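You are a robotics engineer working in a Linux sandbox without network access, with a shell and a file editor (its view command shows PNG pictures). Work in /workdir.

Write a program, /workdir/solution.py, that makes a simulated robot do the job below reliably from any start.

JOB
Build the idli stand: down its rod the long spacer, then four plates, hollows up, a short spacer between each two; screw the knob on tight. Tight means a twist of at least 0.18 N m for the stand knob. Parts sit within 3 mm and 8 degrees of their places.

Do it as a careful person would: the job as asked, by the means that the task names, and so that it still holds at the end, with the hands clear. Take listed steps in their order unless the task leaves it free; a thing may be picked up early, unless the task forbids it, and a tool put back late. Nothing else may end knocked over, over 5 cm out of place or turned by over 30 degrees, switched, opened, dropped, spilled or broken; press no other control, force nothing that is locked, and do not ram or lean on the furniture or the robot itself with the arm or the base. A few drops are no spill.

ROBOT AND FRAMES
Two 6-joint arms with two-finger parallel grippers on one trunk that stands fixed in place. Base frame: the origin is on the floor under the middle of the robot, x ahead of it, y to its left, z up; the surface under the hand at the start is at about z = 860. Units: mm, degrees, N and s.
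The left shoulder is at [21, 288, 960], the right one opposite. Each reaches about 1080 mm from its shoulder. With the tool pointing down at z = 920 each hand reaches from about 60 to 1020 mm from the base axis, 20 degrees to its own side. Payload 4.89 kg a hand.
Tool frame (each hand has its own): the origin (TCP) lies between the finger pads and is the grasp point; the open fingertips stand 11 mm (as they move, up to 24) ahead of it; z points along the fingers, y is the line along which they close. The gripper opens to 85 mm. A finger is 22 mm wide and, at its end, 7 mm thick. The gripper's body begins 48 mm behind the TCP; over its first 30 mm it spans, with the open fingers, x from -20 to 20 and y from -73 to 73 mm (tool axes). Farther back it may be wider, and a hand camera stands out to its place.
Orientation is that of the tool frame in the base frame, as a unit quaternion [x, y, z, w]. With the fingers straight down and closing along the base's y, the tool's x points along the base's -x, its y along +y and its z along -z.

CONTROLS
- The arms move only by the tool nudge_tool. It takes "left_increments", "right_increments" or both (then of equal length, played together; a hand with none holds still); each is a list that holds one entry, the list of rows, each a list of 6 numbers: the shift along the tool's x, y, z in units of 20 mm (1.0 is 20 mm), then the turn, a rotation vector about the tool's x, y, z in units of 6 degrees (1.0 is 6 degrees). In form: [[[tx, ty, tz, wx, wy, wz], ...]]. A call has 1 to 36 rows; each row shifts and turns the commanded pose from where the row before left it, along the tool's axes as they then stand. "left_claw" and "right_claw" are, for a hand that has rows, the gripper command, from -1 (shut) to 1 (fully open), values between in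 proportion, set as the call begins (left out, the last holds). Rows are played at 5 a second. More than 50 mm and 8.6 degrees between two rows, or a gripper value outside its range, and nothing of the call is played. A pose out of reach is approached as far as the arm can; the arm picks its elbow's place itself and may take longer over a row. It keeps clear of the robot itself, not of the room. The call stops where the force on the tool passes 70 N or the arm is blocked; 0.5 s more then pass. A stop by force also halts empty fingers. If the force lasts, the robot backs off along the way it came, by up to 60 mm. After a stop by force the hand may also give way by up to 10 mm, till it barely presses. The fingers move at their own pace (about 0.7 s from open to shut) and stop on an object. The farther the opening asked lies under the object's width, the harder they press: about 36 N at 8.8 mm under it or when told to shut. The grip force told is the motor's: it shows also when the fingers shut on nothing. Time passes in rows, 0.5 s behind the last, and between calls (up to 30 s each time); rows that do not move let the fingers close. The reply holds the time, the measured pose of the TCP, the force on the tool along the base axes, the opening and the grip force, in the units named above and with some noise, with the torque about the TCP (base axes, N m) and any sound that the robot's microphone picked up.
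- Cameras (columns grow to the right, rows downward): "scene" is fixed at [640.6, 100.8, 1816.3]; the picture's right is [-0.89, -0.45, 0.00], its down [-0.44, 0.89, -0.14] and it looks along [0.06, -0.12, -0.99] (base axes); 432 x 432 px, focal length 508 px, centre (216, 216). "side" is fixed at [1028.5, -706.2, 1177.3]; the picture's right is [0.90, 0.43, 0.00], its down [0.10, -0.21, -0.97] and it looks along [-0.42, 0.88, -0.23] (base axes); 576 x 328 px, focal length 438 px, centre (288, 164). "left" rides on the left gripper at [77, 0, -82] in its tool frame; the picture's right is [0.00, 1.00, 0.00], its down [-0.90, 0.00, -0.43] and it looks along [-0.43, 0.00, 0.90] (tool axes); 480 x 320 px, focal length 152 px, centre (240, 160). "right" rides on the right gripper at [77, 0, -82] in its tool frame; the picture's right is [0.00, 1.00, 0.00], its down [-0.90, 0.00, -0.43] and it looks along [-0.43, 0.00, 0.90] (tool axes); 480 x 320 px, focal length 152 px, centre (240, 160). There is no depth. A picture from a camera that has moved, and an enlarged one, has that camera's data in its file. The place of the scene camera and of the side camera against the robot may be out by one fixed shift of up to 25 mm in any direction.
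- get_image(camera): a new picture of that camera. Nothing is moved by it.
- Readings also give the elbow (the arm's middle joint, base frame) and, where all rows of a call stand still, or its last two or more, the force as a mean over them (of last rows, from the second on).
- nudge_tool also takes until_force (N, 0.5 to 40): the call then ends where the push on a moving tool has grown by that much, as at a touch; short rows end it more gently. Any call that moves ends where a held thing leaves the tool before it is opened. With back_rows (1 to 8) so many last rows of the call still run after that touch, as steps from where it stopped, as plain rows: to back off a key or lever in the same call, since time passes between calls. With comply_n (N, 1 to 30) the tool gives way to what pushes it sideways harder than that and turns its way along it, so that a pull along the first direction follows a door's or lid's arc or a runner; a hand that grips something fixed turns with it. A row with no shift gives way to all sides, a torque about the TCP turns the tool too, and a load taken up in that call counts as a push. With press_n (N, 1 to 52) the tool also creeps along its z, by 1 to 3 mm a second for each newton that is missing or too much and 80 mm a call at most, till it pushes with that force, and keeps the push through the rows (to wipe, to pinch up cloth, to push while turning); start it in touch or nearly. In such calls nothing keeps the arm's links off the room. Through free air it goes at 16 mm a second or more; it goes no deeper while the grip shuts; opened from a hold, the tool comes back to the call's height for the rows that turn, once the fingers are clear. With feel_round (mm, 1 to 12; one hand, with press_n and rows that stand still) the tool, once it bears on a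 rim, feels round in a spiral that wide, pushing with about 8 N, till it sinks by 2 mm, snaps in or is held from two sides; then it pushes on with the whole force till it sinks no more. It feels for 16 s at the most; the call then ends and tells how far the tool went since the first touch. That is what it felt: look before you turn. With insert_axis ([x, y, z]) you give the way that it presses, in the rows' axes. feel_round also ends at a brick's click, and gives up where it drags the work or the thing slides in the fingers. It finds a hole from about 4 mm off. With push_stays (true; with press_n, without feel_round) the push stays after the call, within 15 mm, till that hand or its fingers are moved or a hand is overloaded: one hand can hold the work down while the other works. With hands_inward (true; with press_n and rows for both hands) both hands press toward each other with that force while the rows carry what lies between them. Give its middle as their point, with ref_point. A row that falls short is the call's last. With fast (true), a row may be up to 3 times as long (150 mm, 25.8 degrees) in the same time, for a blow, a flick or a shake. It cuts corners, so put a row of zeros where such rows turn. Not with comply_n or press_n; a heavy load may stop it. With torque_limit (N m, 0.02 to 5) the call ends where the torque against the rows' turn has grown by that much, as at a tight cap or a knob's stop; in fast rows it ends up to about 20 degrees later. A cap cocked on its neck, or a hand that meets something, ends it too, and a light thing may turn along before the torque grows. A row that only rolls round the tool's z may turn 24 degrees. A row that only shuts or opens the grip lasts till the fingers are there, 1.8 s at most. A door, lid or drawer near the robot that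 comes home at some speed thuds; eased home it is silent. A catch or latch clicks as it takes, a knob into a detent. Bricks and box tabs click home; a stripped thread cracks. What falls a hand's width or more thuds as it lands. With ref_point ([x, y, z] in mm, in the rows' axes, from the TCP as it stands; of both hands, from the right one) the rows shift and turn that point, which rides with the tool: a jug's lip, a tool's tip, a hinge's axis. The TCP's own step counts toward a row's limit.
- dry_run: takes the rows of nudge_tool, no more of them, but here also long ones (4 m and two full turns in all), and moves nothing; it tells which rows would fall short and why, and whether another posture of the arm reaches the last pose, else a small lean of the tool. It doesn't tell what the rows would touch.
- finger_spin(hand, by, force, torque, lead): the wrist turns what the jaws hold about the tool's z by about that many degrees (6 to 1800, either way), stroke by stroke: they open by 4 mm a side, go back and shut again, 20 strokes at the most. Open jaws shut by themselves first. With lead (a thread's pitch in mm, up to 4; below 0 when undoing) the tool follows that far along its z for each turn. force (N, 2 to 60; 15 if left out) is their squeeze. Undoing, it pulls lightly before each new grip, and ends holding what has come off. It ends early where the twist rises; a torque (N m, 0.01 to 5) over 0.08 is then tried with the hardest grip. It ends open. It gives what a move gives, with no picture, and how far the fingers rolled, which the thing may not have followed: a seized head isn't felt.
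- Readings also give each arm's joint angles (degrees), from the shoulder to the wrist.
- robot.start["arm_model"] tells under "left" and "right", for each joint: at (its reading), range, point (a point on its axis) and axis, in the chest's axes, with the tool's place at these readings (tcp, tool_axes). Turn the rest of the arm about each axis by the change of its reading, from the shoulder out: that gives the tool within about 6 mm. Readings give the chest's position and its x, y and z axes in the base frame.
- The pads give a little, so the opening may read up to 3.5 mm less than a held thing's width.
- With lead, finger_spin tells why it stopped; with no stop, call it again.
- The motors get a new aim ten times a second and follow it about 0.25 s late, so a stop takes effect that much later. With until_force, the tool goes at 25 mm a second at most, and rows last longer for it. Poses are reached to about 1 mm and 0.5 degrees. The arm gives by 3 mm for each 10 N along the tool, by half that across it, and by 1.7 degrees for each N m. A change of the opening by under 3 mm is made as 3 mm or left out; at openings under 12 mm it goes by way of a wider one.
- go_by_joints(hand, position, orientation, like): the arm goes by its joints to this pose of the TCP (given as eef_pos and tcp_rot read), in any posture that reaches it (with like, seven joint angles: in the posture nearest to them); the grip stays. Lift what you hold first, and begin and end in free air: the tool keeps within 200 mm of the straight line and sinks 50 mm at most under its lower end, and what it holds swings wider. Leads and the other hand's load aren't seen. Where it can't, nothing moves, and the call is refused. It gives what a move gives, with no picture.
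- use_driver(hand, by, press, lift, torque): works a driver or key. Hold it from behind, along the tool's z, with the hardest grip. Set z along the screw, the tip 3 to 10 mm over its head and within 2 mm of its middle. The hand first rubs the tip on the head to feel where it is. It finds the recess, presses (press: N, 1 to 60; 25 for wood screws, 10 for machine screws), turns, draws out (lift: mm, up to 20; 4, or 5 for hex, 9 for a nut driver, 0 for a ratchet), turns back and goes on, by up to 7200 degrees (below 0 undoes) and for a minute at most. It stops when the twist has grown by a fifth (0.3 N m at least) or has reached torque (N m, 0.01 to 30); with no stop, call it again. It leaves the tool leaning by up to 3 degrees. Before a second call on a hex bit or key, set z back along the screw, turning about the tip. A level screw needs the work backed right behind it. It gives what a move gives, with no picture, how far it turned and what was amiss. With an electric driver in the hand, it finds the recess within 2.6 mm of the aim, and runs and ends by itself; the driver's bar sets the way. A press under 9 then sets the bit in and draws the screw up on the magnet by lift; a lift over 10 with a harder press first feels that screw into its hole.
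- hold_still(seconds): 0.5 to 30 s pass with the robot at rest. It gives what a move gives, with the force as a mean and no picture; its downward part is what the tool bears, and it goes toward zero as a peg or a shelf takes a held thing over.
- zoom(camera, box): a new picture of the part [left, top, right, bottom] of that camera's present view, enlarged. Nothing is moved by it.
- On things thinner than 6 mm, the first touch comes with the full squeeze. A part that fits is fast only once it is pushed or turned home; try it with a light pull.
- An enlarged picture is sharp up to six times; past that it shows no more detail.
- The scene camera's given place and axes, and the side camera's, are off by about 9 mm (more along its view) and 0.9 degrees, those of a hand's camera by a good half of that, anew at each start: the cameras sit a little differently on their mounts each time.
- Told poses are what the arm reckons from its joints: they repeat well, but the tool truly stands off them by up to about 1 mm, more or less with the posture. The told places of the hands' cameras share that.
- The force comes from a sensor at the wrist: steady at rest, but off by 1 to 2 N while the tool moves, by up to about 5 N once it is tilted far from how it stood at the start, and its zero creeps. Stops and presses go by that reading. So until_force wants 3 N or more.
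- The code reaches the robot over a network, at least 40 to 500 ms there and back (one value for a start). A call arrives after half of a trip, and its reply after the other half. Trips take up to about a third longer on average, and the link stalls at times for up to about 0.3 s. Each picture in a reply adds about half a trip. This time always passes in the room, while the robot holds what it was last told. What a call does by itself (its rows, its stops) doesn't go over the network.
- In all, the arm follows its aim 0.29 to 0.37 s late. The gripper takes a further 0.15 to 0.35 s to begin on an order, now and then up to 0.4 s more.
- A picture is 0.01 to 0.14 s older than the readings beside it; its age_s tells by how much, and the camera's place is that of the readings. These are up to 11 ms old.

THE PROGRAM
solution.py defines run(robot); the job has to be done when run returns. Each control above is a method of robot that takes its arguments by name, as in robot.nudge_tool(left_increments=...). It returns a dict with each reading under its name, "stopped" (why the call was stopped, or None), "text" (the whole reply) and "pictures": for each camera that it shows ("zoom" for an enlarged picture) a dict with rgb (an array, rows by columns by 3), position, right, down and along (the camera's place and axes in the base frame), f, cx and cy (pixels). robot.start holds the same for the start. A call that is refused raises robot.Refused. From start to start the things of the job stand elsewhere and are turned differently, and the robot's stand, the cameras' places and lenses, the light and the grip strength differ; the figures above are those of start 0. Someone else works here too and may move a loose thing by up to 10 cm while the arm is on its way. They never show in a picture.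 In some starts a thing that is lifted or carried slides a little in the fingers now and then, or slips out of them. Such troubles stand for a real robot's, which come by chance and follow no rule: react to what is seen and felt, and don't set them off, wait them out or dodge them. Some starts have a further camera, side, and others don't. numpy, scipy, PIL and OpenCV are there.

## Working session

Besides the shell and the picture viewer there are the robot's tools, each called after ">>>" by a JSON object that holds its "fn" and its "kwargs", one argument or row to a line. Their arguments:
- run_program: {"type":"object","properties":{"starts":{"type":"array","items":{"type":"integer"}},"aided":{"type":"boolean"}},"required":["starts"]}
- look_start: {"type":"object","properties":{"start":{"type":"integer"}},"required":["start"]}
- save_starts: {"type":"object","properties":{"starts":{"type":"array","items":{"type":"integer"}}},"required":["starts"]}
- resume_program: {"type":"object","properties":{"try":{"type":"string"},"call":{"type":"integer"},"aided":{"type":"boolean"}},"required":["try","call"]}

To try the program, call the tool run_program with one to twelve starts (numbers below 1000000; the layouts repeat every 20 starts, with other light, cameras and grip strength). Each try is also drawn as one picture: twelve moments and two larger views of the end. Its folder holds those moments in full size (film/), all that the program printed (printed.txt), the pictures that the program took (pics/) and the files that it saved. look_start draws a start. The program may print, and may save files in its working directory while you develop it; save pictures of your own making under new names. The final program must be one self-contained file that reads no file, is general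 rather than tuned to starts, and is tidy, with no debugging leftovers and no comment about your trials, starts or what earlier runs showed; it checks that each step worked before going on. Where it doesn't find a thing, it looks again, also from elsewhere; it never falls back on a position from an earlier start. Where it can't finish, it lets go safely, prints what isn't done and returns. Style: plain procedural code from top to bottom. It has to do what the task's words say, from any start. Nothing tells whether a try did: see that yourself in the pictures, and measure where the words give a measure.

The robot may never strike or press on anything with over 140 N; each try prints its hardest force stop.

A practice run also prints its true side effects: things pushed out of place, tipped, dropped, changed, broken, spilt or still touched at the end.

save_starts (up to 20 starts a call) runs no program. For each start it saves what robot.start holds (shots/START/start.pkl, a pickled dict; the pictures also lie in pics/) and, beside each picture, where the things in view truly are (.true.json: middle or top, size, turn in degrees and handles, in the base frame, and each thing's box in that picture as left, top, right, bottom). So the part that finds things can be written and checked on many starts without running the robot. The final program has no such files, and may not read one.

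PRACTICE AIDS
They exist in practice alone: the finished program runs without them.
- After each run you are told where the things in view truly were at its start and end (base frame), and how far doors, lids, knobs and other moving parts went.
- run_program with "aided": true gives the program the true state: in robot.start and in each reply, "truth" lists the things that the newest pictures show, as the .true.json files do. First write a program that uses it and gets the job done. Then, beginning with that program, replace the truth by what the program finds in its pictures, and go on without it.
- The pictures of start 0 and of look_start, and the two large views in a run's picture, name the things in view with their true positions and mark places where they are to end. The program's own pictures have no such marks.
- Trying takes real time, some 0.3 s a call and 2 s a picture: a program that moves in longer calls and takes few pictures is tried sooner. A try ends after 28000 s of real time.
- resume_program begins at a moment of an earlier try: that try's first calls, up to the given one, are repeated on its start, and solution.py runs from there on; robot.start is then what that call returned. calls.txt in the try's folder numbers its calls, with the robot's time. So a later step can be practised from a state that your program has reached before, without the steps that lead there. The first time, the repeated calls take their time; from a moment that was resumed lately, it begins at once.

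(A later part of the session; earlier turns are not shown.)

>>> {"fn": "run_program", "kwargs": {
  "starts": [0,1,2,4,5,7],
  "aided": true
}}

```text
start 0: the program ran to its end; ended at 241 s after 142 calls; force stops 0; side effects: none; picture: runs/011_start0/film.png
truly, at the start (base frame, mm): long spacer middle [775.0, -40.0, 881.0], turned -90.0 degrees; idli plate middle [750.0, 225.0, 880.0], turned -90.0 degrees; short spacer middle [732.0, -90.0, 875.0], turned -52.0 degrees; idli plate middle [907.0, 229.0, 880.0], turned -177.0 degrees; short spacer middle [723.0, -152.0, 875.0], turned -132.0 degrees; idli plate middle [900.0, 50.0, 880.0], turned -40.0 degrees; short spacer middle [722.0, -26.0, 875.0], turned -104.0 degrees; idli plate middle [900.0, -125.0, 880.0], turned -15.0 degrees; stand knob middle [730.0, -201.0, 882.0], turned 51.0 degrees; coconut half middle [740.0, -390.0, 885.0], turned -90.0 degrees; peanut meal bowl middle [700.0, -490.0, 879.0], turned -90.0 degrees; idli stand foot middle [750.0, 50.0, 944.0], turned -90.0 degrees; blue parts board middle [825.0, 50.0, 864.0], turned -90.0 degrees; coconut scraper crank middle [960.0, -327.0, 970.0], turned to 0.0 degrees (shut 0.0, open 360.0)
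truly, at the end (base frame, mm): long spacer middle [785.0, -24.0, 875.0], turned -31.0 degrees; idli plate middle [751.0, 52.0, 920.0], turned -110.0 degrees; short spacer middle [751.0, 52.0, 939.0], turned -71.0 degrees; idli plate middle [751.0, 52.0, 980.0], turned 154.0 degrees; short spacer middle [751.0, 52.0, 969.0], turned -132.0 degrees; idli plate middle [751.0, 52.0, 890.0], turned -45.0 degrees; short spacer middle [751.0, 52.0, 909.0], turned -121.0 degrees; idli plate middle [751.0, 52.0, 950.0], turned 5.0 degrees; stand knob middle [730.0, -201.0, 882.0], turned 51.0 degrees; coconut half middle [740.0, -390.0, 885.0], turned -90.0 degrees; peanut meal bowl middle [700.0, -490.0, 879.0], turned -90.0 degrees; round rolling board middle [785.0, 550.0, 877.0], turned -90.0 degrees; rolling pin middle [850.0, 385.0, 879.0], turned -90.0 degrees
truly, parts that move: coconut scraper crank turns from 0 (shut) to 360 (open) degrees: 0 at the start, 0 to 0 on the way, 0 at the end; coffee mill crank turns from 0 (shut) to 360 (open) degrees: 0 at the start, 0 to 0 on the way, 0 at the end; lime press lever turns from 0 (shut) to 100 (open) degrees: 100 at the start, 100 to 100 on the way, 100 at the end
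grip force 35.8
0 long lift 22.8 d [  10.6   15.9 -181.6] 90 op 0.0 at [ 774.4  -39.9 1056.6] stopped in row 12 (right hand): the held thing left the tool; the commanded pose is now the measured one
   LOST [] [([785.0, -24.0, 875.0], 90), ([785.0, -24.0, 875.0], 90)]
1 plate carry 46.4 d [-0.6  1.1 -3.3] 1 op 16.5 at [ 697.6  141.9 1045.3] None
1 plate hover 48.9 d [ 0.3  1.7 -3.7] 4 op 16.5 at [ 749.7   49.3 1028.7] None
1 plate seat z 997.3 expected 880
1 plate seat 51.2 d [-0.   1.  -3.3] 3 op 16.5 at [ 750.    49.  1001.3] stopped in row 8 (left hand): the force on the tool changed by as much as was asked; the commanded pose now lies on the row's line, as far along as the tool got
2 short seat z 1018.9 expected 896
3 plate seat z 916.6 expected 910
4 short seat z 1019.0 expected 926
5 plate seat z 946.9 expected 940
6 short seat z 1019.5 expected 956
7 plate seat z 1008.0 expected 970
7 plate seat 232.0 d [-0.2  1.8 -1. ] 0 op 17.6 at [ 751.2   51.2 1012. ] stopped in row 6 (left hand): the force on the tool changed by as much as was asked; the commanded pose now lies on the row's line, as far along as the tool got

start 1: the program ran to its end; ended at 256 s after 143 calls; force stops 0; side effects: none; picture: runs/011_start1/film.png
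truly, at the start (base frame, mm): long spacer middle [775.0, -40.0, 881.0], turned -90.0 degrees; idli plate middle [750.0, 225.0, 880.0], turned -90.0 degrees; short spacer middle [712.0, -92.0, 875.0], turned 83.0 degrees; idli plate middle [900.0, 225.0, 880.0], turned -65.0 degrees; short spacer middle [715.0, -160.0, 875.0], turned -90.0 degrees; idli plate middle [900.0, 50.0, 880.0], turned -40.0 degrees; short spacer middle [698.0, -32.0, 875.0], turned -14.0 degrees; idli plate middle [900.0, -125.0, 880.0], turned -15.0 degrees; stand knob middle [755.0, -162.0, 882.0], turned 169.0 degrees; idli stand foot middle [750.0, 50.0, 944.0], turned -90.0 degrees; third top prep drawer middle [540.0, 185.0, 717.0], slid to 0.0 (shut 0.0, open 290.0); coconut half middle [740.0, -390.0, 885.0], turned -90.0 degrees; blue parts board middle [825.0, 50.0, 864.0], turned -90.0 degrees; peanut meal bowl middle [700.0, -490.0, 879.0], turned -90.0 degrees
truly, at the end (base frame, mm): long spacer middle [749.0, 51.0, 893.0], turned -85.0 degrees; idli plate middle [749.0, 51.0, 940.0], turned -111.0 degrees; short spacer middle [750.0, 51.0, 959.0], turned 101.0 degrees; idli plate middle [750.0, 51.0, 970.0], turned -83.0 degrees; short spacer middle [756.0, -6.0, 974.0], turned 94.0 degrees; idli plate middle [749.0, 51.0, 910.0], turned -40.0 degrees; short spacer middle [750.0, 51.0, 929.0], turned -6.0 degrees; idli plate middle [749.0, 51.0, 986.0], turned 5.0 degrees; stand knob middle [756.0, -162.0, 882.0], turned 169.0 degrees; coconut half middle [740.0, -390.0, 885.0], turned -90.0 degrees; peanut meal bowl middle [700.0, -490.0, 879.0], turned -90.0 degrees; third top prep drawer middle [540.0, 185.0, 717.0], slid to 0.0 (shut 0.0, open 290.0); round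 rolling board middle [785.0, 550.0, 877.0], turned -90.0 degrees; rolling pin middle [850.0, 385.0, 879.0], turned -90.0 degrees
truly, parts that move: third top prep drawer slides from 0 (shut) to 290 (open) mm: 0 at the start, 0 to 0 on the way, 0 at the end; coffee mill crank turns from 0 (shut) to 360 (open) degrees: 0 at the start, 0 to 0 on the way, 0 at the end; coconut scraper crank turns from 0 (shut) to 360 (open) degrees: 0 at the start, 0 to 0 on the way, 0 at the end; lime press lever turns from 0 (shut) to 100 (open) degrees: 100 at the start, 100 to 100 on the way, 100 at the end
grip force 41.5
2 short seat z 1008.0 expected 922
5 plate hover 185.8 d [-0.6  1.5 -1. ] 2 op 16.3 at [ 750.6   50.5 1028. ] None
6 short lift 210.4 d [ 0.3  0.  -9.1] 0 op 16.1 at [ 714.7 -161.  1059.1] None
6 short carry 212.7 d [ 0.4 -0.2 -8.8] 0 op 16.1 at [ 714.6  -47.8 1047.8] None
6 short hover 215.0 d [-0.  -0.2 -9.2] 1 op 16.1 at [ 750.    51.2 1032.2] None
6 short seat z 1019.2 expected 982
6 short seat 216.5 d [-0.3 -0.5 -9.2] 1 op 16.1 at [ 750.3   50.5 1026.2] stopped in row 4 (right hand): the force on the tool changed by as much as was asked; the commanded pose now lies on the row's line, as far along as the tool got
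7 plate seat z 988.0 expected 996

start 2: the program ran to its end; ended at 264 s after 126 calls; force stops 0; side effects: none; picture: runs/011_start2/film.png
truly, at the start (base frame, mm): long spacer middle [675.0, -90.0, 881.0], turned -90.0 degrees; idli plate middle [650.0, 175.0, 880.0], turned -90.0 degrees; short spacer middle [615.0, -150.0, 875.0], turned -90.0 degrees; idli plate middle [819.0, 205.0, 880.0], turned -172.0 degrees; short spacer middle [615.0, -210.0, 875.0], turned -90.0 degrees; idli plate middle [800.0, 0.0, 880.0], turned -40.0 degrees; short spacer middle [615.0, -90.0, 875.0], turned -90.0 degrees; idli plate middle [800.0, -175.0, 880.0], turned -15.0 degrees; stand knob middle [659.0, -208.0, 882.0], turned -4.0 degrees; coconut half middle [640.0, -440.0, 885.0], turned -90.0 degrees; peanut meal bowl middle [600.0, -540.0, 879.0], turned -90.0 degrees; idli stand foot middle [650.0, 0.0, 944.0], turned -90.0 degrees; coconut scraper crank middle [860.0, -377.0, 970.0], turned to 0.0 degrees (shut 0.0, open 360.0); blue parts board middle [725.0, 0.0, 864.0], turned -90.0 degrees; rolling pin middle [750.0, 335.0, 879.0], turned -90.0 degrees; spice box lid middle [700.0, -730.0, 932.0], turned -90.0 degrees
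truly, at the end (base frame, mm): long spacer middle [750.0, -55.0, 875.0], turned -131.0 degrees; idli plate middle [649.0, 1.0, 906.0], turned -97.0 degrees; short spacer middle [648.0, -148.0, 875.0], turned -73.0 degrees; idli plate middle [650.0, 1.0, 936.0], turned 179.0 degrees; short spacer middle [649.0, 1.0, 925.0], turned -69.0 degrees; idli plate middle [649.0, 1.0, 890.0], turned -49.0 degrees; short spacer middle [621.0, -73.0, 875.0], turned -17.0 degrees; idli plate middle [800.0, -174.0, 880.0], turned -18.0 degrees; stand knob middle [659.0, -208.0, 882.0], turned -4.0 degrees; coconut half middle [640.0, -440.0, 885.0], turned -90.0 degrees; peanut meal bowl middle [600.0, -540.0, 879.0], turned -90.0 degrees; round rolling board middle [685.0, 500.0, 877.0], turned -90.0 degrees; rolling pin middle [750.0, 335.0, 879.0], turned -90.0 degrees; coconut scraper crank middle [860.0, -377.0, 970.0], turned to 0.0 degrees (shut 0.0, open 360.0); oil bowl middle [600.0, 675.0, 880.0], turned -90.0 degrees; idli stand foot middle [649.0, 1.0, 944.0], turned -90.0 degrees
truly, parts that move: coconut scraper crank turns from 0 (shut) to 360 (open) degrees: 0 at the start, 0 to 0 on the way, 0 at the end; coffee mill crank turns from 0 (shut) to 360 (open) degrees: 0 at the start, 0 to 0 on the way, 0 at the end; lime press lever turns from 0 (shut) to 100 (open) degrees: 100 at the start, 100 to 100 on the way, 100 at the end
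grip force 29.5
0 long lift 25.9 d [  74.8   35.1 -181.2] 90 op 0.0 at [ 675.2  -90.1 1056.2] stopped in row 11 (right hand): the held thing left the tool; the commanded pose is now the measured one
   LOST [] [([750.0, -55.0, 875.0], 90), ([750.0, -55.0, 875.0], 90)]
1 plate MOVED [800.   0. 880.] [808.0, 7.0, 880.0] 0
1 plate seat z 886.7 expected 880
2 short lift 92.1 d [  6.4  17.1 -79.2] 90 op 0.0 at [614.6 -90.1 954.2] stopped in row 5 (right hand): the held thing left the tool; the commanded pose is now the measured one
   LOST [] [([615.0, -150.0, 875.0], 0), ([615.0, -210.0, 875.0], 0), ([621.0, -73.0, 875.0], 90), ([615.0, -150.0, 875.0], 0), ([615.0, -210.0, 875.0], 0), ([621.0, -73.0, 875.0], 90)]
3 plate seat z 902.7 expected 896
4 short lift 153.0 d [ 33.6   2.8 -87.5] 180 op 0.0 at [ 614.4 -150.8  962.5] stopped in row 5 (right hand): the held thing left the tool; the commanded pose is now the measured one
   LOST [] [([648.0, -148.0, 875.0], 180), ([615.0, -210.0, 875.0], 0), ([621.0, -73.0, 875.0], 90), ([648.0, -148.0, 875.0], 180), ([615.0, -210.0, 875.0], 0), ([621.0, -73.0, 875.0], 90)]
5 plate lift 175.6 d [  0.4   1.5 -68.7] 0 op 0.0 at [ 799.6 -175.5  948.7] stopped in row 4 (right hand): the held thing left the tool; the commanded pose is now the measured one
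   LOST [] [([649.0, 1.0, 906.0], 0), ([819.0, 205.0, 880.0], 0), ([649.0, 1.0, 890.0], 0), ([800.0, -174.0, 880.0], 0), ([649.0, 1.0, 906.0], 0), ([819.0, 205.0, 880.0], 0), ([649.0, 1.0, 890.0], 0), ([800.0, -174.0, 880.0], 0)]
6 short seat z 918.5 expected 912
7 plate seat z 932.6 expected 926

start 4: the program ran to its end; ended at 258 s after 142 calls; force stops 0; side effects: none; picture: runs/011_start4/film.png
truly, at the start (base frame, mm): long spacer middle [625.0, -90.0, 881.0], turned -90.0 degrees; idli plate middle [600.0, 175.0, 880.0], turned -90.0 degrees; short spacer middle [565.0, -150.0, 875.0], turned -90.0 degrees; idli plate middle [750.0, 175.0, 880.0], turned -65.0 degrees; short spacer middle [583.0, -210.0, 875.0], turned -94.0 degrees; idli plate middle [750.0, 0.0, 880.0], turned -40.0 degrees; short spacer middle [565.0, -90.0, 875.0], turned -90.0 degrees; idli plate middle [750.0, -175.0, 880.0], turned -15.0 degrees; stand knob middle [469.0, -142.0, 874.0], turned 166.0 degrees; coconut half middle [590.0, -440.0, 885.0], turned -90.0 degrees; idli stand foot middle [600.0, 0.0, 944.0], turned -90.0 degrees; peanut meal bowl middle [550.0, -540.0, 879.0], turned -90.0 degrees; coconut scraper crank middle [810.0, -377.0, 970.0], turned to 0.0 degrees (shut 0.0, open 360.0); blue parts board middle [675.0, 0.0, 864.0], turned -90.0 degrees
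truly, at the end (base frame, mm): long spacer middle [599.0, 0.0, 893.0], turned -86.0 degrees; idli plate middle [599.0, 0.0, 940.0], turned -100.0 degrees; short spacer middle [599.0, 0.0, 958.0], turned -69.0 degrees; idli plate middle [599.0, 0.0, 969.0], turned -83.0 degrees; short spacer middle [600.0, 0.0, 988.0], turned -74.0 degrees; idli plate middle [599.0, 0.0, 910.0], turned -43.0 degrees; short spacer middle [599.0, 0.0, 929.0], turned -97.0 degrees; idli plate middle [599.0, 0.0, 999.0], turned -6.0 degrees; stand knob middle [469.0, -142.0, 874.0], turned 166.0 degrees; coconut half middle [590.0, -440.0, 885.0], turned -90.0 degrees; rolling pin middle [700.0, 335.0, 879.0], turned -90.0 degrees; round rolling board middle [635.0, 500.0, 877.0], turned -90.0 degrees; peanut meal bowl middle [550.0, -540.0, 879.0], turned -90.0 degrees; coconut scraper crank middle [810.0, -377.0, 970.0], turned to 0.0 degrees (shut 0.0, open 360.0); idli stand foot middle [599.0, 0.0, 944.0], turned -90.0 degrees
truly, parts that move: coconut scraper crank turns from 0 (shut) to 360 (open) degrees: 0 at the start, 0 to 0 on the way, 0 at the end; coffee mill crank turns from 0 (shut) to 360 (open) degrees: 0 at the start, 0 to 0 on the way, 0 at the end; lime press lever turns from 0 (shut) to 100 (open) degrees: 100 at the start, 100 to 100 on the way, 100 at the end
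grip force 40.8
0 long lift 23.0 d [ 0.6 -0.5 -1. ] 2 op 15.0 at [ 625.4  -90.5 1057. ] None
2 short carry 93.4 d [ 0.4 -0.8  0.7] 2 op 15.0 at [ 547.6  -91.2 1048.3] None
2 short hover 96.0 d [-0.5 -1.1  0.3] 2 op 15.0 at [ 599.5    0.1 1031.7] None
2 short seat z 1018.1 expected 922
2 short seat 97.7 d [-0.8 -1.4  0.8] 2 op 15.0 at [ 599.8    0.4 1025.2] stopped in row 4 (right hand): the force on the tool changed by as much as was asked; the commanded pose now lies on the row's line, as far along as the tool got
5 plate seat z 1018.0 expected 966

start 5: the program ran to its end; ended at 266 s after 140 calls; force stops 0; side effects: none; picture: runs/011_start5/film.png
truly, at the start (base frame, mm): long spacer middle [625.0, 110.0, 881.0], turned -90.0 degrees; idli plate middle [600.0, 375.0, 880.0], turned -90.0 degrees; short spacer middle [565.0, 50.0, 875.0], turned -90.0 degrees; idli plate middle [760.0, 410.0, 880.0], turned -7.0 degrees; short spacer middle [582.0, 1.0, 875.0], turned -5.0 degrees; idli plate middle [750.0, 200.0, 880.0], turned -40.0 degrees; short spacer middle [565.0, 110.0, 875.0], turned -90.0 degrees; idli plate middle [768.0, 11.0, 880.0], turned 91.0 degrees; stand knob middle [626.0, -57.0, 882.0], turned 119.0 degrees; coconut half middle [590.0, -240.0, 885.0], turned -90.0 degrees; rolling pin middle [700.0, 535.0, 879.0], turned -90.0 degrees; idli stand foot middle [600.0, 200.0, 944.0], turned -90.0 degrees; peanut meal bowl middle [550.0, -340.0, 879.0], turned -90.0 degrees; coconut scraper crank middle [810.0, -177.0, 970.0], turned to 0.0 degrees (shut 0.0, open 360.0); blue parts board middle [675.0, 200.0, 864.0], turned -90.0 degrees; round rolling board middle [635.0, 700.0, 877.0], turned -90.0 degrees
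truly, at the end (base frame, mm): long spacer middle [597.0, 201.0, 893.0], turned -79.0 degrees; idli plate middle [597.0, 201.0, 940.0], turned -110.0 degrees; short spacer middle [597.0, 201.0, 958.0], turned -111.0 degrees; idli plate middle [598.0, 201.0, 999.0], turned -16.0 degrees; short spacer middle [598.0, 201.0, 988.0], turned 15.0 degrees; idli plate middle [598.0, 200.0, 910.0], turned -30.0 degrees; short spacer middle [597.0, 201.0, 929.0], turned -78.0 degrees; idli plate middle [597.0, 201.0, 969.0], turned 105.0 degrees; stand knob middle [626.0, -57.0, 882.0], turned 119.0 degrees; peanut meal bowl middle [550.0, -340.0, 879.0], turned -90.0 degrees; coconut half middle [590.0, -240.0, 885.0], turned -90.0 degrees; idli stand foot middle [598.0, 201.0, 944.0], turned -90.0 degrees; spice box lid middle [650.0, -530.0, 932.0], turned -90.0 degrees; blue parts board middle [675.0, 200.0, 864.0], turned -90.0 degrees; round spice box middle [650.0, -530.0, 888.0], turned -90.0 degrees; rolling pin middle [700.0, 535.0, 879.0], turned -90.0 degrees
truly, parts that move: coconut scraper crank turns from 0 (shut) to 360 (open) degrees: 0 at the start, 0 to 0 on the way, 0 at the end; coffee mill crank turns from 0 (shut) to 360 (open) degrees: 0 at the start, 0 to 0 on the way, 0 at the end; lime press lever turns from 0 (shut) to 100 (open) degrees: 100 at the start, 100 to 100 on the way, 100 at the end
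grip force 39.3

start 7: the program ran to its end; ended at 302 s after 142 calls; force stops 0; side effects: none; picture: runs/011_start7/film.png
truly, at the start (base frame, mm): long spacer middle [725.0, 10.0, 881.0], turned -90.0 degrees; idli plate middle [700.0, 275.0, 880.0], turned -90.0 degrees; short spacer middle [650.0, -64.0, 875.0], turned 167.0 degrees; idli plate middle [850.0, 275.0, 880.0], turned -65.0 degrees; short spacer middle [647.0, -97.0, 875.0], turned 82.0 degrees; idli plate middle [850.0, 100.0, 880.0], turned -40.0 degrees; short spacer middle [665.0, 10.0, 875.0], turned -90.0 degrees; idli plate middle [850.0, -75.0, 880.0], turned -15.0 degrees; stand knob middle [614.0, 45.0, 874.0], turned 67.0 degrees; coconut half middle [690.0, -340.0, 885.0], turned -90.0 degrees; idli stand foot middle [700.0, 100.0, 944.0], turned -90.0 degrees; peanut meal bowl middle [650.0, -440.0, 879.0], turned -90.0 degrees; blue parts board middle [775.0, 100.0, 864.0], turned -90.0 degrees; rolling pin middle [800.0, 435.0, 879.0], turned -90.0 degrees; coconut scraper crank middle [910.0, -277.0, 970.0], turned to 0.0 degrees (shut 0.0, open 360.0)
truly, at the end (base frame, mm): long spacer middle [699.0, 101.0, 893.0], turned -90.0 degrees; idli plate middle [699.0, 101.0, 940.0], turned -100.0 degrees; short spacer middle [699.0, 101.0, 958.0], turned 141.0 degrees; idli plate middle [699.0, 101.0, 969.0], turned -74.0 degrees; short spacer middle [698.0, 101.0, 988.0], turned 113.0 degrees; idli plate middle [699.0, 101.0, 910.0], turned -31.0 degrees; short spacer middle [699.0, 101.0, 929.0], turned -88.0 degrees; idli plate middle [699.0, 101.0, 999.0], turned 5.0 degrees; stand knob middle [614.0, 45.0, 874.0], turned 67.0 degrees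; coconut half middle [690.0, -340.0, 885.0], turned -90.0 degrees; peanut meal bowl middle [650.0, -440.0, 879.0], turned -90.0 degrees; idli stand foot middle [699.0, 101.0, 944.0], turned -90.0 degrees; rolling pin middle [800.0, 435.0, 879.0], turned -90.0 degrees; round rolling board middle [735.0, 600.0, 877.0], turned -90.0 degrees
truly, parts that move: coconut scraper crank turns from 0 (shut) to 360 (open) degrees: 0 at the start, 0 to 0 on the way, 0 at the end; coffee mill crank turns from 0 (shut) to 360 (open) degrees: 0 at the start, 0 to 0 on the way, 0 at the end; lime press lever turns from 0 (shut) to 100 (open) degrees: 100 at the start, 100 to 100 on the way, 100 at the end
grip force 28.9
4 short seat z 1019.0 expected 952
6 short seat z 1006.9 expected 982
```

```bash
cd /workdir && ls && cat lib0.py kin.py plan0.py
```

```text
calt.py
e1.py
e2.py
e3.py
e4.py
e5.py
e6.py
e7.py
kin.py
lib0.py
meas.py
mont.py
ortho.py
pics
plan0.py
runs
shots
solution.py
start0
summ.py
t.py
v
import numpy as np, cv2, pickle
from scipy.spatial.transform import Rotation as Rot
DOWN = np.array([[-1.,0,0],[0,1,0],[0,0,-1]])
S = {}
def rz(a): return Rot.from_euler('z',a,degrees=True).as_matrix()
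def rx(a): return Rot.from_euler('x',a,degrees=True).as_matrix()
def ry(a): return Rot.from_euler('y',a,degrees=True).as_matrix()
def note(r):
    S['r']=r
    return r
def pose(h):
    r=S['r']; return np.array(r[h+'_eef_pos'],float), Rot.from_quat(r[h+'_tcp_rot']).as_matrix()
def rows_to(p0,R0,p1,R1,step=40,turn=8):
    rv=Rot.from_matrix(R0.T@R1).as_rotvec()
    n=max(1,int(np.ceil(max(np.linalg.norm(p1-p0)/step,np.degrees(np.linalg.norm(rv))/turn))))
    rows=[]
    for i in range(n):
        R=R0@Rot.from_rotvec(rv*i/n).as_matrix()
        rows.append(list(R.T@(p1-p0)/n/20)+list(np.degrees(rv)/n/6))
    return [[float(v) for v in r] for r in rows]
def goto(robot,h,p,R=None,claw=None,step=40,turn=8,settle=1,**kw):
    p0,R0=pose(h)
    if R is None: R=R0
    rows=rows_to(p0,R0,np.array(p,float),R,step,turn)+[[0.]*6]*settle
    for i in range(0,len(rows),36):
        a={h+'_increments':[rows[i:i+36]]}
        if claw is not None: a[h+'_claw']=claw
        r=note(robot.nudge_tool(**a,**kw))
        if r['stopped']: break
    return r
def project(pic,P):
    d=np.array(P,float)-pic['position']
    z=d@pic['along']
    return np.stack([pic['cx']+pic['f']*(d@pic['right'])/z,pic['cy']+pic['f']*(d@pic['down'])/z],-1)
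def truth(r,name): return [t for t in r['truth'] if t['name']==name]
def zoomat(robot,cam,X,w,tag=None):
    pic=robot.get_image(camera=cam)['pictures'][cam]
    X=np.array(X,float)
    u,v=project(pic,X); d=(X-pic['position'])@pic['along']; s=w*pic['f']/d
    H,W=pic['rgb'].shape[:2]; a=W/H
    box=[int(max(0,u-s*a/2)),int(max(0,v-s/2)),int(min(W,u+s*a/2)),int(min(H,v+s/2))]
    return robot.zoom(camera=cam,box=box)['pictures']['zoom']
def show(r,h,tag=''):
    print(tag,r['clock'],r[h+'_eef_pos'],'F',r[h+'_force'],'T',r[h+'_wrist_torque'],'op',r[h+'_opening'],r[h+'_finger_force'],'stop',r['stopped'])
    base=('clock','left_','right_','chest','right joints','left joints')
    for l in r['text'].split('\n'):
        if not l.startswith(base): print('    |',l)
def tool_R(az,tilt):
    # fingers lean toward azimuth az; camera (tool +x) on the upper / far side
    return rz(az)@ry(-tilt)@np.diag([1.,-1,-1])
def ik(h,p,R):
    s=-1 if h=='left' else 1
    b=np.array([60,-420*s,960.])
    W=p-242*R[:,2]; d=W-b; r=np.hypot(d[0],d[1])
    phi=np.arctan2(d[1],d[0])-s*np.arcsin(134/r)
    u=np.array([np.cos(phi),np.sin(phi),0]); n=np.array([-u[1],u[0],0])
    a=np.cross(R[:,2],n); a/=np.linalg.norm(a)
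    w1=W-100*a; x,z=(w1-b)@u,w1[2]-b[2]; L=np.hypot(x,z)
    if L>817: return None
    el=np.degrees(np.arccos((L*L-425**2-392.2**2)/(2*425*392.2)))
    sh=90-np.degrees(np.arctan2(z,x)+np.arccos((L*L+425**2-392.2**2)/(2*425*L)))
    j5=sh+el+np.degrees(np.arctan2(a[2],a@u))
    j6=np.degrees(np.arccos(R[:,2]@n*-s))
    j7=s*np.degrees(np.arctan2(np.cross(-a,R[:,0])@R[:,2],-a@R[:,0]))
    return np.array([s*np.degrees(phi),sh,0,el,j5,j6,j7]),w1
def hand_balls(w):
    B=[]
    for s in(-1,1):
        for x in(-1,1):
            B+=[(10*x,s*(w/2+10),-18,10),(8*x,s*(w/2+22),-35,12),(-45,8*s,-100+9*x,14)]
        B+=[(0,s*56,-64,17),(0,s*22,-68,22)]
    B+=[(0,0,z,40) for z in(-115,-145,-175,-205)]+[(0,0,-242,52),(84,0,-96,22),(58,0,-115,12)]
    return np.array(B,float)
def balls(h,p,R,w):
    k=ik(h,p,R)
    if k is None: return None,None
    q,w1=k; s=-1 if h=='left' else 1
    B=hand_balls(w); B[:,:3]=p+B[:,:3]@R.T
    phi=np.radians(q[0]*s); n=np.array([-np.sin(phi),np.cos(phi),0])
    A=[np.r_[w1-s*n*d,52] for d in(0,65,130)]+[np.r_[(w1+p-242*R[:,2])/2,45]]
    return q,np.vstack([B,A])
def gap(B,obs):
    O=np.array(obs,float)
    dr=np.maximum(np.hypot(B[:,None,0]-O[:,0],B[:,None,1]-O[:,1])-O[:,2],0)
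    dz=np.maximum(B[:,None,2]-O[:,3],0)
    return (np.hypot(dr,dz)-B[:,3:]).min()
def grip_pose(xyz,R):
    return np.array(xyz,float)-R@np.array([-11,0,24.3])
def quality(h,p,R,w,obs):
    q,B=balls(h,p,R,w)
    if q is None or q[3]<18 or q[3]>155 or abs(q[6])>165 or not 25<q[5]<155: return -99,None
    return gap(B,obs),q
```

```bash
cd /workdir && cat calt.py e7.py; cat mont.py ortho.py summ.py; ls runs
```

```text
exec(open('lib0.py').read())
from scipy.optimize import least_squares
import time,sys
np.set_printoptions(precision=2,suppress=True)
def corrected(pic,c):
    A=np.stack([pic['right'],pic['down'],pic['along']],1)
    A=Rot.from_matrix(A).as_matrix()
    B=A@Rot.from_rotvec(np.radians(c[3:6])).as_matrix()
    q=dict(pic); q['position']=pic['position']+A@c[:3]; q['right'],q['down'],q['along']=B.T
    if len(c)>7: q['f']=pic['f']*(1+c[7]/100)
    return q
def on_plane(pic,uv,z):
    d=pic['along']+np.outer((uv[:,0]-pic['cx'])/pic['f'],pic['right'])+np.outer((uv[:,1]-pic['cy'])/pic['f'],pic['down'])
    return pic['position']+d*((z-pic['position'][2])/d[:,2])[:,None]
def flat(pic,x0,y0,nx,ny,s,z):
    X,Y=np.meshgrid(x0+s*np.arange(nx),y0+s*np.arange(ny))
    uv=project(pic,np.stack([X,Y,np.full_like(X,z)],-1)).astype(np.float32)-0.5
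    g=cv2.cvtColor(pic['rgb'],cv2.COLOR_RGB2GRAY).astype(np.float32)
    return cv2.remap(g,uv[...,0],uv[...,1],cv2.INTER_CUBIC,borderValue=0),cv2.remap(np.ones_like(g),uv[...,0],uv[...,1],cv2.INTER_LINEAR,borderValue=0)>0.99
def matches(pics,c,reach):
    x0,y0,n=350.,-400.,600
    P=[corrected(p,c) for p in pics]
    F=[flat(p,x0,y0,n,n,1.0,c[6]) for p in P]
    F=[(cv2.GaussianBlur(g,(0,0),.8)-cv2.GaussianBlur(g,(0,0),5),m) for g,m in F]
    out=[]
    for i in range(len(P)):
      for j in range(i+1,len(P)):
        A,B=[],[]
        for v in range(50,n-50,25):
          for u in range(50,n-50,25):
            w=16;k=w+reach
            if not(F[i][1][v-w:v+w+1,u-w:u+w+1].all() and F[j][1][v-k:v+k+1,u-k:u+k+1].all()): continue
            m=cv2.matchTemplate(F[j][0][v-k:v+k+1,u-k:u+k+1],F[i][0][v-w:v+w+1,u-w:u+w+1],cv2.TM_CCOEFF_NORMED)
            b,a=np.unravel_index(m.argmax(),m.shape)
            if m[b,a]<0.75 or min(a,b)==0 or max(a,b)==2*reach: continue
            da=(m[b,a+1]-m[b,a-1])/2/(2*m[b,a]-m[b,a+1]-m[b,a-1]+1e-9); db=(m[b+1,a]-m[b-1,a])/2/(2*m[b,a]-m[b+1,a]-m[b-1,a]+1e-9)
            A.append([x0+u,y0+v,c[6]]);B.append([x0+u+a+da-reach,y0+v+b+db-reach,c[6]])
        if len(A)>4: out.append((i,j,project(P[i],A),project(P[j],B)))
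    return out
def res(c,pics,M):
    P=[corrected(p,c) for p in pics]
    return np.concatenate([(on_plane(P[i],a,c[6])-on_plane(P[j],b,c[6]))[:,:2].ravel() for i,j,a,b in M])
if __name__=='__main__':
  D=pickle.load(open('runs/006_start3/cal.pkl','rb'))
  for name,pics,nf in (('full',[d[1] for d in D],7),('zoom',[d[2] for d in D],7),('full f',[d[1] for d in D],8),('4',[D[k][1] for k in (0,1,2,3)],7),('3',[D[k][1] for k in (0,1,2)],7),('b',[D[k][1] for k in (2,3,4)],7)):
    c=np.array([0,0,0,0,0,0,860.,0])[:nf]
    t=time.time()
    for reach in (15,4):
        M=matches(pics,c,reach)
        s=least_squares(res,c,args=(pics,M),loss='soft_l1' if reach>5 else 'cauchy',f_scale=.3); c=s.x
    print(name,c,len(s.fun)//2,np.median(abs(s.fun)).round(3),round(time.time()-t,1))
    if name=='full':
        P=[corrected(p,c) for p in pics]
        for i,j,a,b in M: print('  ',i,j,len(a),np.median(on_plane(P[i],a,c[6])-on_plane(P[j],b,c[6]),0)[:2])
def run(robot):
    np.set_printoptions(precision=1,suppress=True)
    r=note(robot.start); Z=868
    T=lambda n:[np.array(t['centre']) for t in truth(r,n)]
    F=T('idli stand foot')[0]; K=T('stand knob')[0]
    plates=sorted(T('idli plate'),key=lambda c:abs(c[1]-F[1])); shorts=sorted(T('short spacer'),key=lambda c:np.linalg.norm(c-F))
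    seq=[('long',T('long spacer')[0])]
    for i in range(4): seq+=[('plate',plates[i])]+([('short',shorts[i])] if i<3 else [])
    top=880; side={'left':-1,'right':1}
    home={'left':np.array([480,330,1120.]),'right':np.array([480,-330,1120.])}
    for h in home:
        goto(robot,h,home[h],tool_R(side[h]*110,0)); goto(robot,h,home[h],tool_R(side[h]*60,45))
    for i,(kind,c) in enumerate(seq):
        tilt=50 if kind=='long' else 45
        zc={'long':12,'plate':13,'short':1.5}[kind]; dia=18 if kind=='plate' else 16
        bottom={'long':0,'plate':8,'short':0}[kind]
        obs=[(0,0,5000,Z),(K[0],K[1],15,Z+28)]+[(q[0],q[1],69 if k=='plate' else 8,Z+{'plate':20,'long':26,'short':14}[k]) for k,q in seq[i+1:]]
        stand=[(F[0],F[1],3,1021),(F[0],F[1],69 if i>1 else 48,top)]
        best=None
        for h in side:
            picks=[];puts=[]
            for az in range(-120,121,10):
                R=tool_R(az,tilt); g=grip_pose([c[0],c[1],Z+zc],R)
                v,q=quality(h,g,R,40,obs+stand); v2,q2=quality(h,g+[0,0,180],R,40,obs+stand)
                if q is not None and q2 is not None and q[6]>0: picks.append((min(v,v2,15)+min(q[3],60)/10-abs(q[6]-140)/20,az,v))
                g=grip_pose([F[0],F[1],top+zc-bottom],R)
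                v,q=quality(h,g,R,40,obs); v2,q2=quality(h,g+[0,0,170],R,40,obs)
                if q is not None and q2 is not None and q[6]>0: puts.append((min(v,v2,15)+min(q[3],60)/10-abs(q[6]-140)/20,az,v))
            if picks and puts:
                cand=(max(picks)[0]+max(puts)[0],h,max(picks),max(puts))
                if best is None or cand>best: best=cand
        _,h,pk,pt=best
        name={'long':'long spacer','short':'short spacer','plate':'idli plate'}[kind]
        def near(P,cams=None):
            t=[q for q in robot.get_image(camera=h)['truth'] if q['name']==name]
            if not t: return None
            return min(t,key=lambda q:np.linalg.norm(np.array(q['centre'])-P))
        def inhand(tag):
            p,R=pose(h); e=p+R@np.array([-11,0,24.3])+[0,0,{'long':13,'plate':12,'short':7}[kind]-zc]
            t=near(e); d=np.array(t['centre'])-e if t else None; op=S['r'][h+'_opening']
            if t is None or abs(d).max()>1.6 or t['tilt']>1 or op<12: print(i,kind,tag,S['r']['clock'],'d',d,t and t['tilt'],'op',op,'at',e,S['r']['stopped'])
            return op>12
        R=tool_R(pk[1],tilt); g=grip_pose([c[0],c[1],Z+zc],R)
        goto(robot,h,[g[0],g[1],1090],R,claw=40/42.5-1)
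        for k in range(2):
            goto(robot,h,g+[0,0,35],R)
            t=near(c); 
            if np.linalg.norm(np.array(t['centre'])-c)<2: break
            print(i,kind,'MOVED',c,t['centre'],t['tilt']); c=np.array(t['centre']); g=grip_pose([c[0],c[1],t['foot_top_z'][0]+zc],R)
        rr=goto(robot,h,g,R,step=5,until_force=5,settle=0)
        rr=goto(robot,h,pose(h)[0],R,claw=-1,settle=5)
        if i==0: print('grip force',rr[h+'_finger_force'])
        g=pose(h)[0]
        R2=tool_R(pt[1],tilt); u=rz(pt[1])[:,0]
        ok=True
        for tag in ('lift','carry','hover'):
            G=grip_pose([F[0],F[1],1021+zc-bottom],R2)
            if tag=='lift': goto(robot,h,g+[0,0,175],R,step=20,settle=3)
            if tag=='carry':
                goto(robot,h,G+[0,0,20]-105*u,R2,step=20,turn=5)
                f=[q for q in robot.get_image(camera=h)['truth'] if 'foot' in q['name']]
                if f:
                    if np.linalg.norm(F-f[0]['centre'])>4: print('FOOT MOVED',F,f[0]['centre'])
                    F=np.array(f[0]['centre'])
            if tag=='hover': goto(robot,h,G+[0,0,4],R2,step=20)
            if not inhand(tag):
                note(robot.hold_still(seconds=2)); print('   LOST',[l for l in rr['text'].split('\n') if 'sound' in l],[(q['centre'],q['tilt']) for cam in (h,'scene') for q in robot.get_image(camera=cam)['truth'] if q['name']==name]); ok=False; break
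        if ok:
            rr=goto(robot,h,G+[0,0,top-1021-8],R2,step=5,until_force=4,settle=0)
            seat=pose(h)[0][2]-G[2]+1021
            if abs(seat-top)>2: print(i,kind,'seat z',round(seat,1),'expected',top); inhand('seat')
            rr=goto(robot,h,pose(h)[0],R2,claw=34/42.5-1,settle=4)
            rr=goto(robot,h,pose(h)[0]-60*R2[:,2],R2,step=15,until_force=6)
            top+={'long':26,'short':14,'plate':16}[kind]
        rr=goto(robot,h,np.r_[pose(h)[0][:2],1100],step=30)
        goto(robot,h,home[h],tool_R(side[h]*60,45))
import sys,cv2,numpy as np,os
out=sys.argv[1]; cols=int(sys.argv[2]); fs=sys.argv[3:]
W,H=int(os.environ.get('W',480)),int(os.environ.get('H',320))
ims=[]
for f in fs:
    im=cv2.imread(f); s=min(W/im.shape[1],H/im.shape[0])
    im=cv2.resize(im,None,fx=s,fy=s,interpolation=cv2.INTER_AREA if s<1 else cv2.INTER_CUBIC)
    c=np.zeros((H,W,3),np.uint8); c[:im.shape[0],:im.shape[1]]=im[:H,:W]
    cv2.putText(c,os.path.basename(f)[:-4],(3,14),0,0.45,(0,255,255),1); ims.append(c)
while len(ims)%cols: ims.append(np.zeros((H,W,3),np.uint8))
cv2.imwrite(out,np.vstack([np.hstack(ims[i:i+cols]) for i in range(0,len(ims),cols)]))
exec(open('lib0.py').read())
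import json,glob
def load(f):
    p={k:(np.array(v) if isinstance(v,list) else v) for k,v in json.load(open(f[:-4]+'.json')).items()}; p['rgb']=cv2.imread(f); return p
import pickle,json,glob,sys
import numpy as np
for i in map(int,sys.argv[1:]):
    T={}
    for f in glob.glob(f'shots/{i}/pics/*.true.json'):
        for t in json.load(open(f))['things']:
            T[(t['name'],tuple(t['centre']))]=t
    out=f"{i} "
    for k in sorted(T):
        t=T[k]
        n={'blue parts board':'B','idli plate':'P','idli stand foot':'F','long spacer':'L','short spacer':'s','stand knob':'K'}.get(t['name'])
        if n:
            d=np.array(t['centre'])[:2].astype(int).tolist()
            out+=f"{n}{d[0]},{d[1]}"+(f"(T{t['tilt']})" if t['tilt'] else '')+(f" yaw{t['yaw']}" if n=='K' else '')+' '
    print(out)
003_start14
003_start3
004_start14
005_start3
006_start3
007_start6
008_start6
009_start6
010_start6
011_start0
011_start1
011_start2
011_start4
011_start5
011_start7
```

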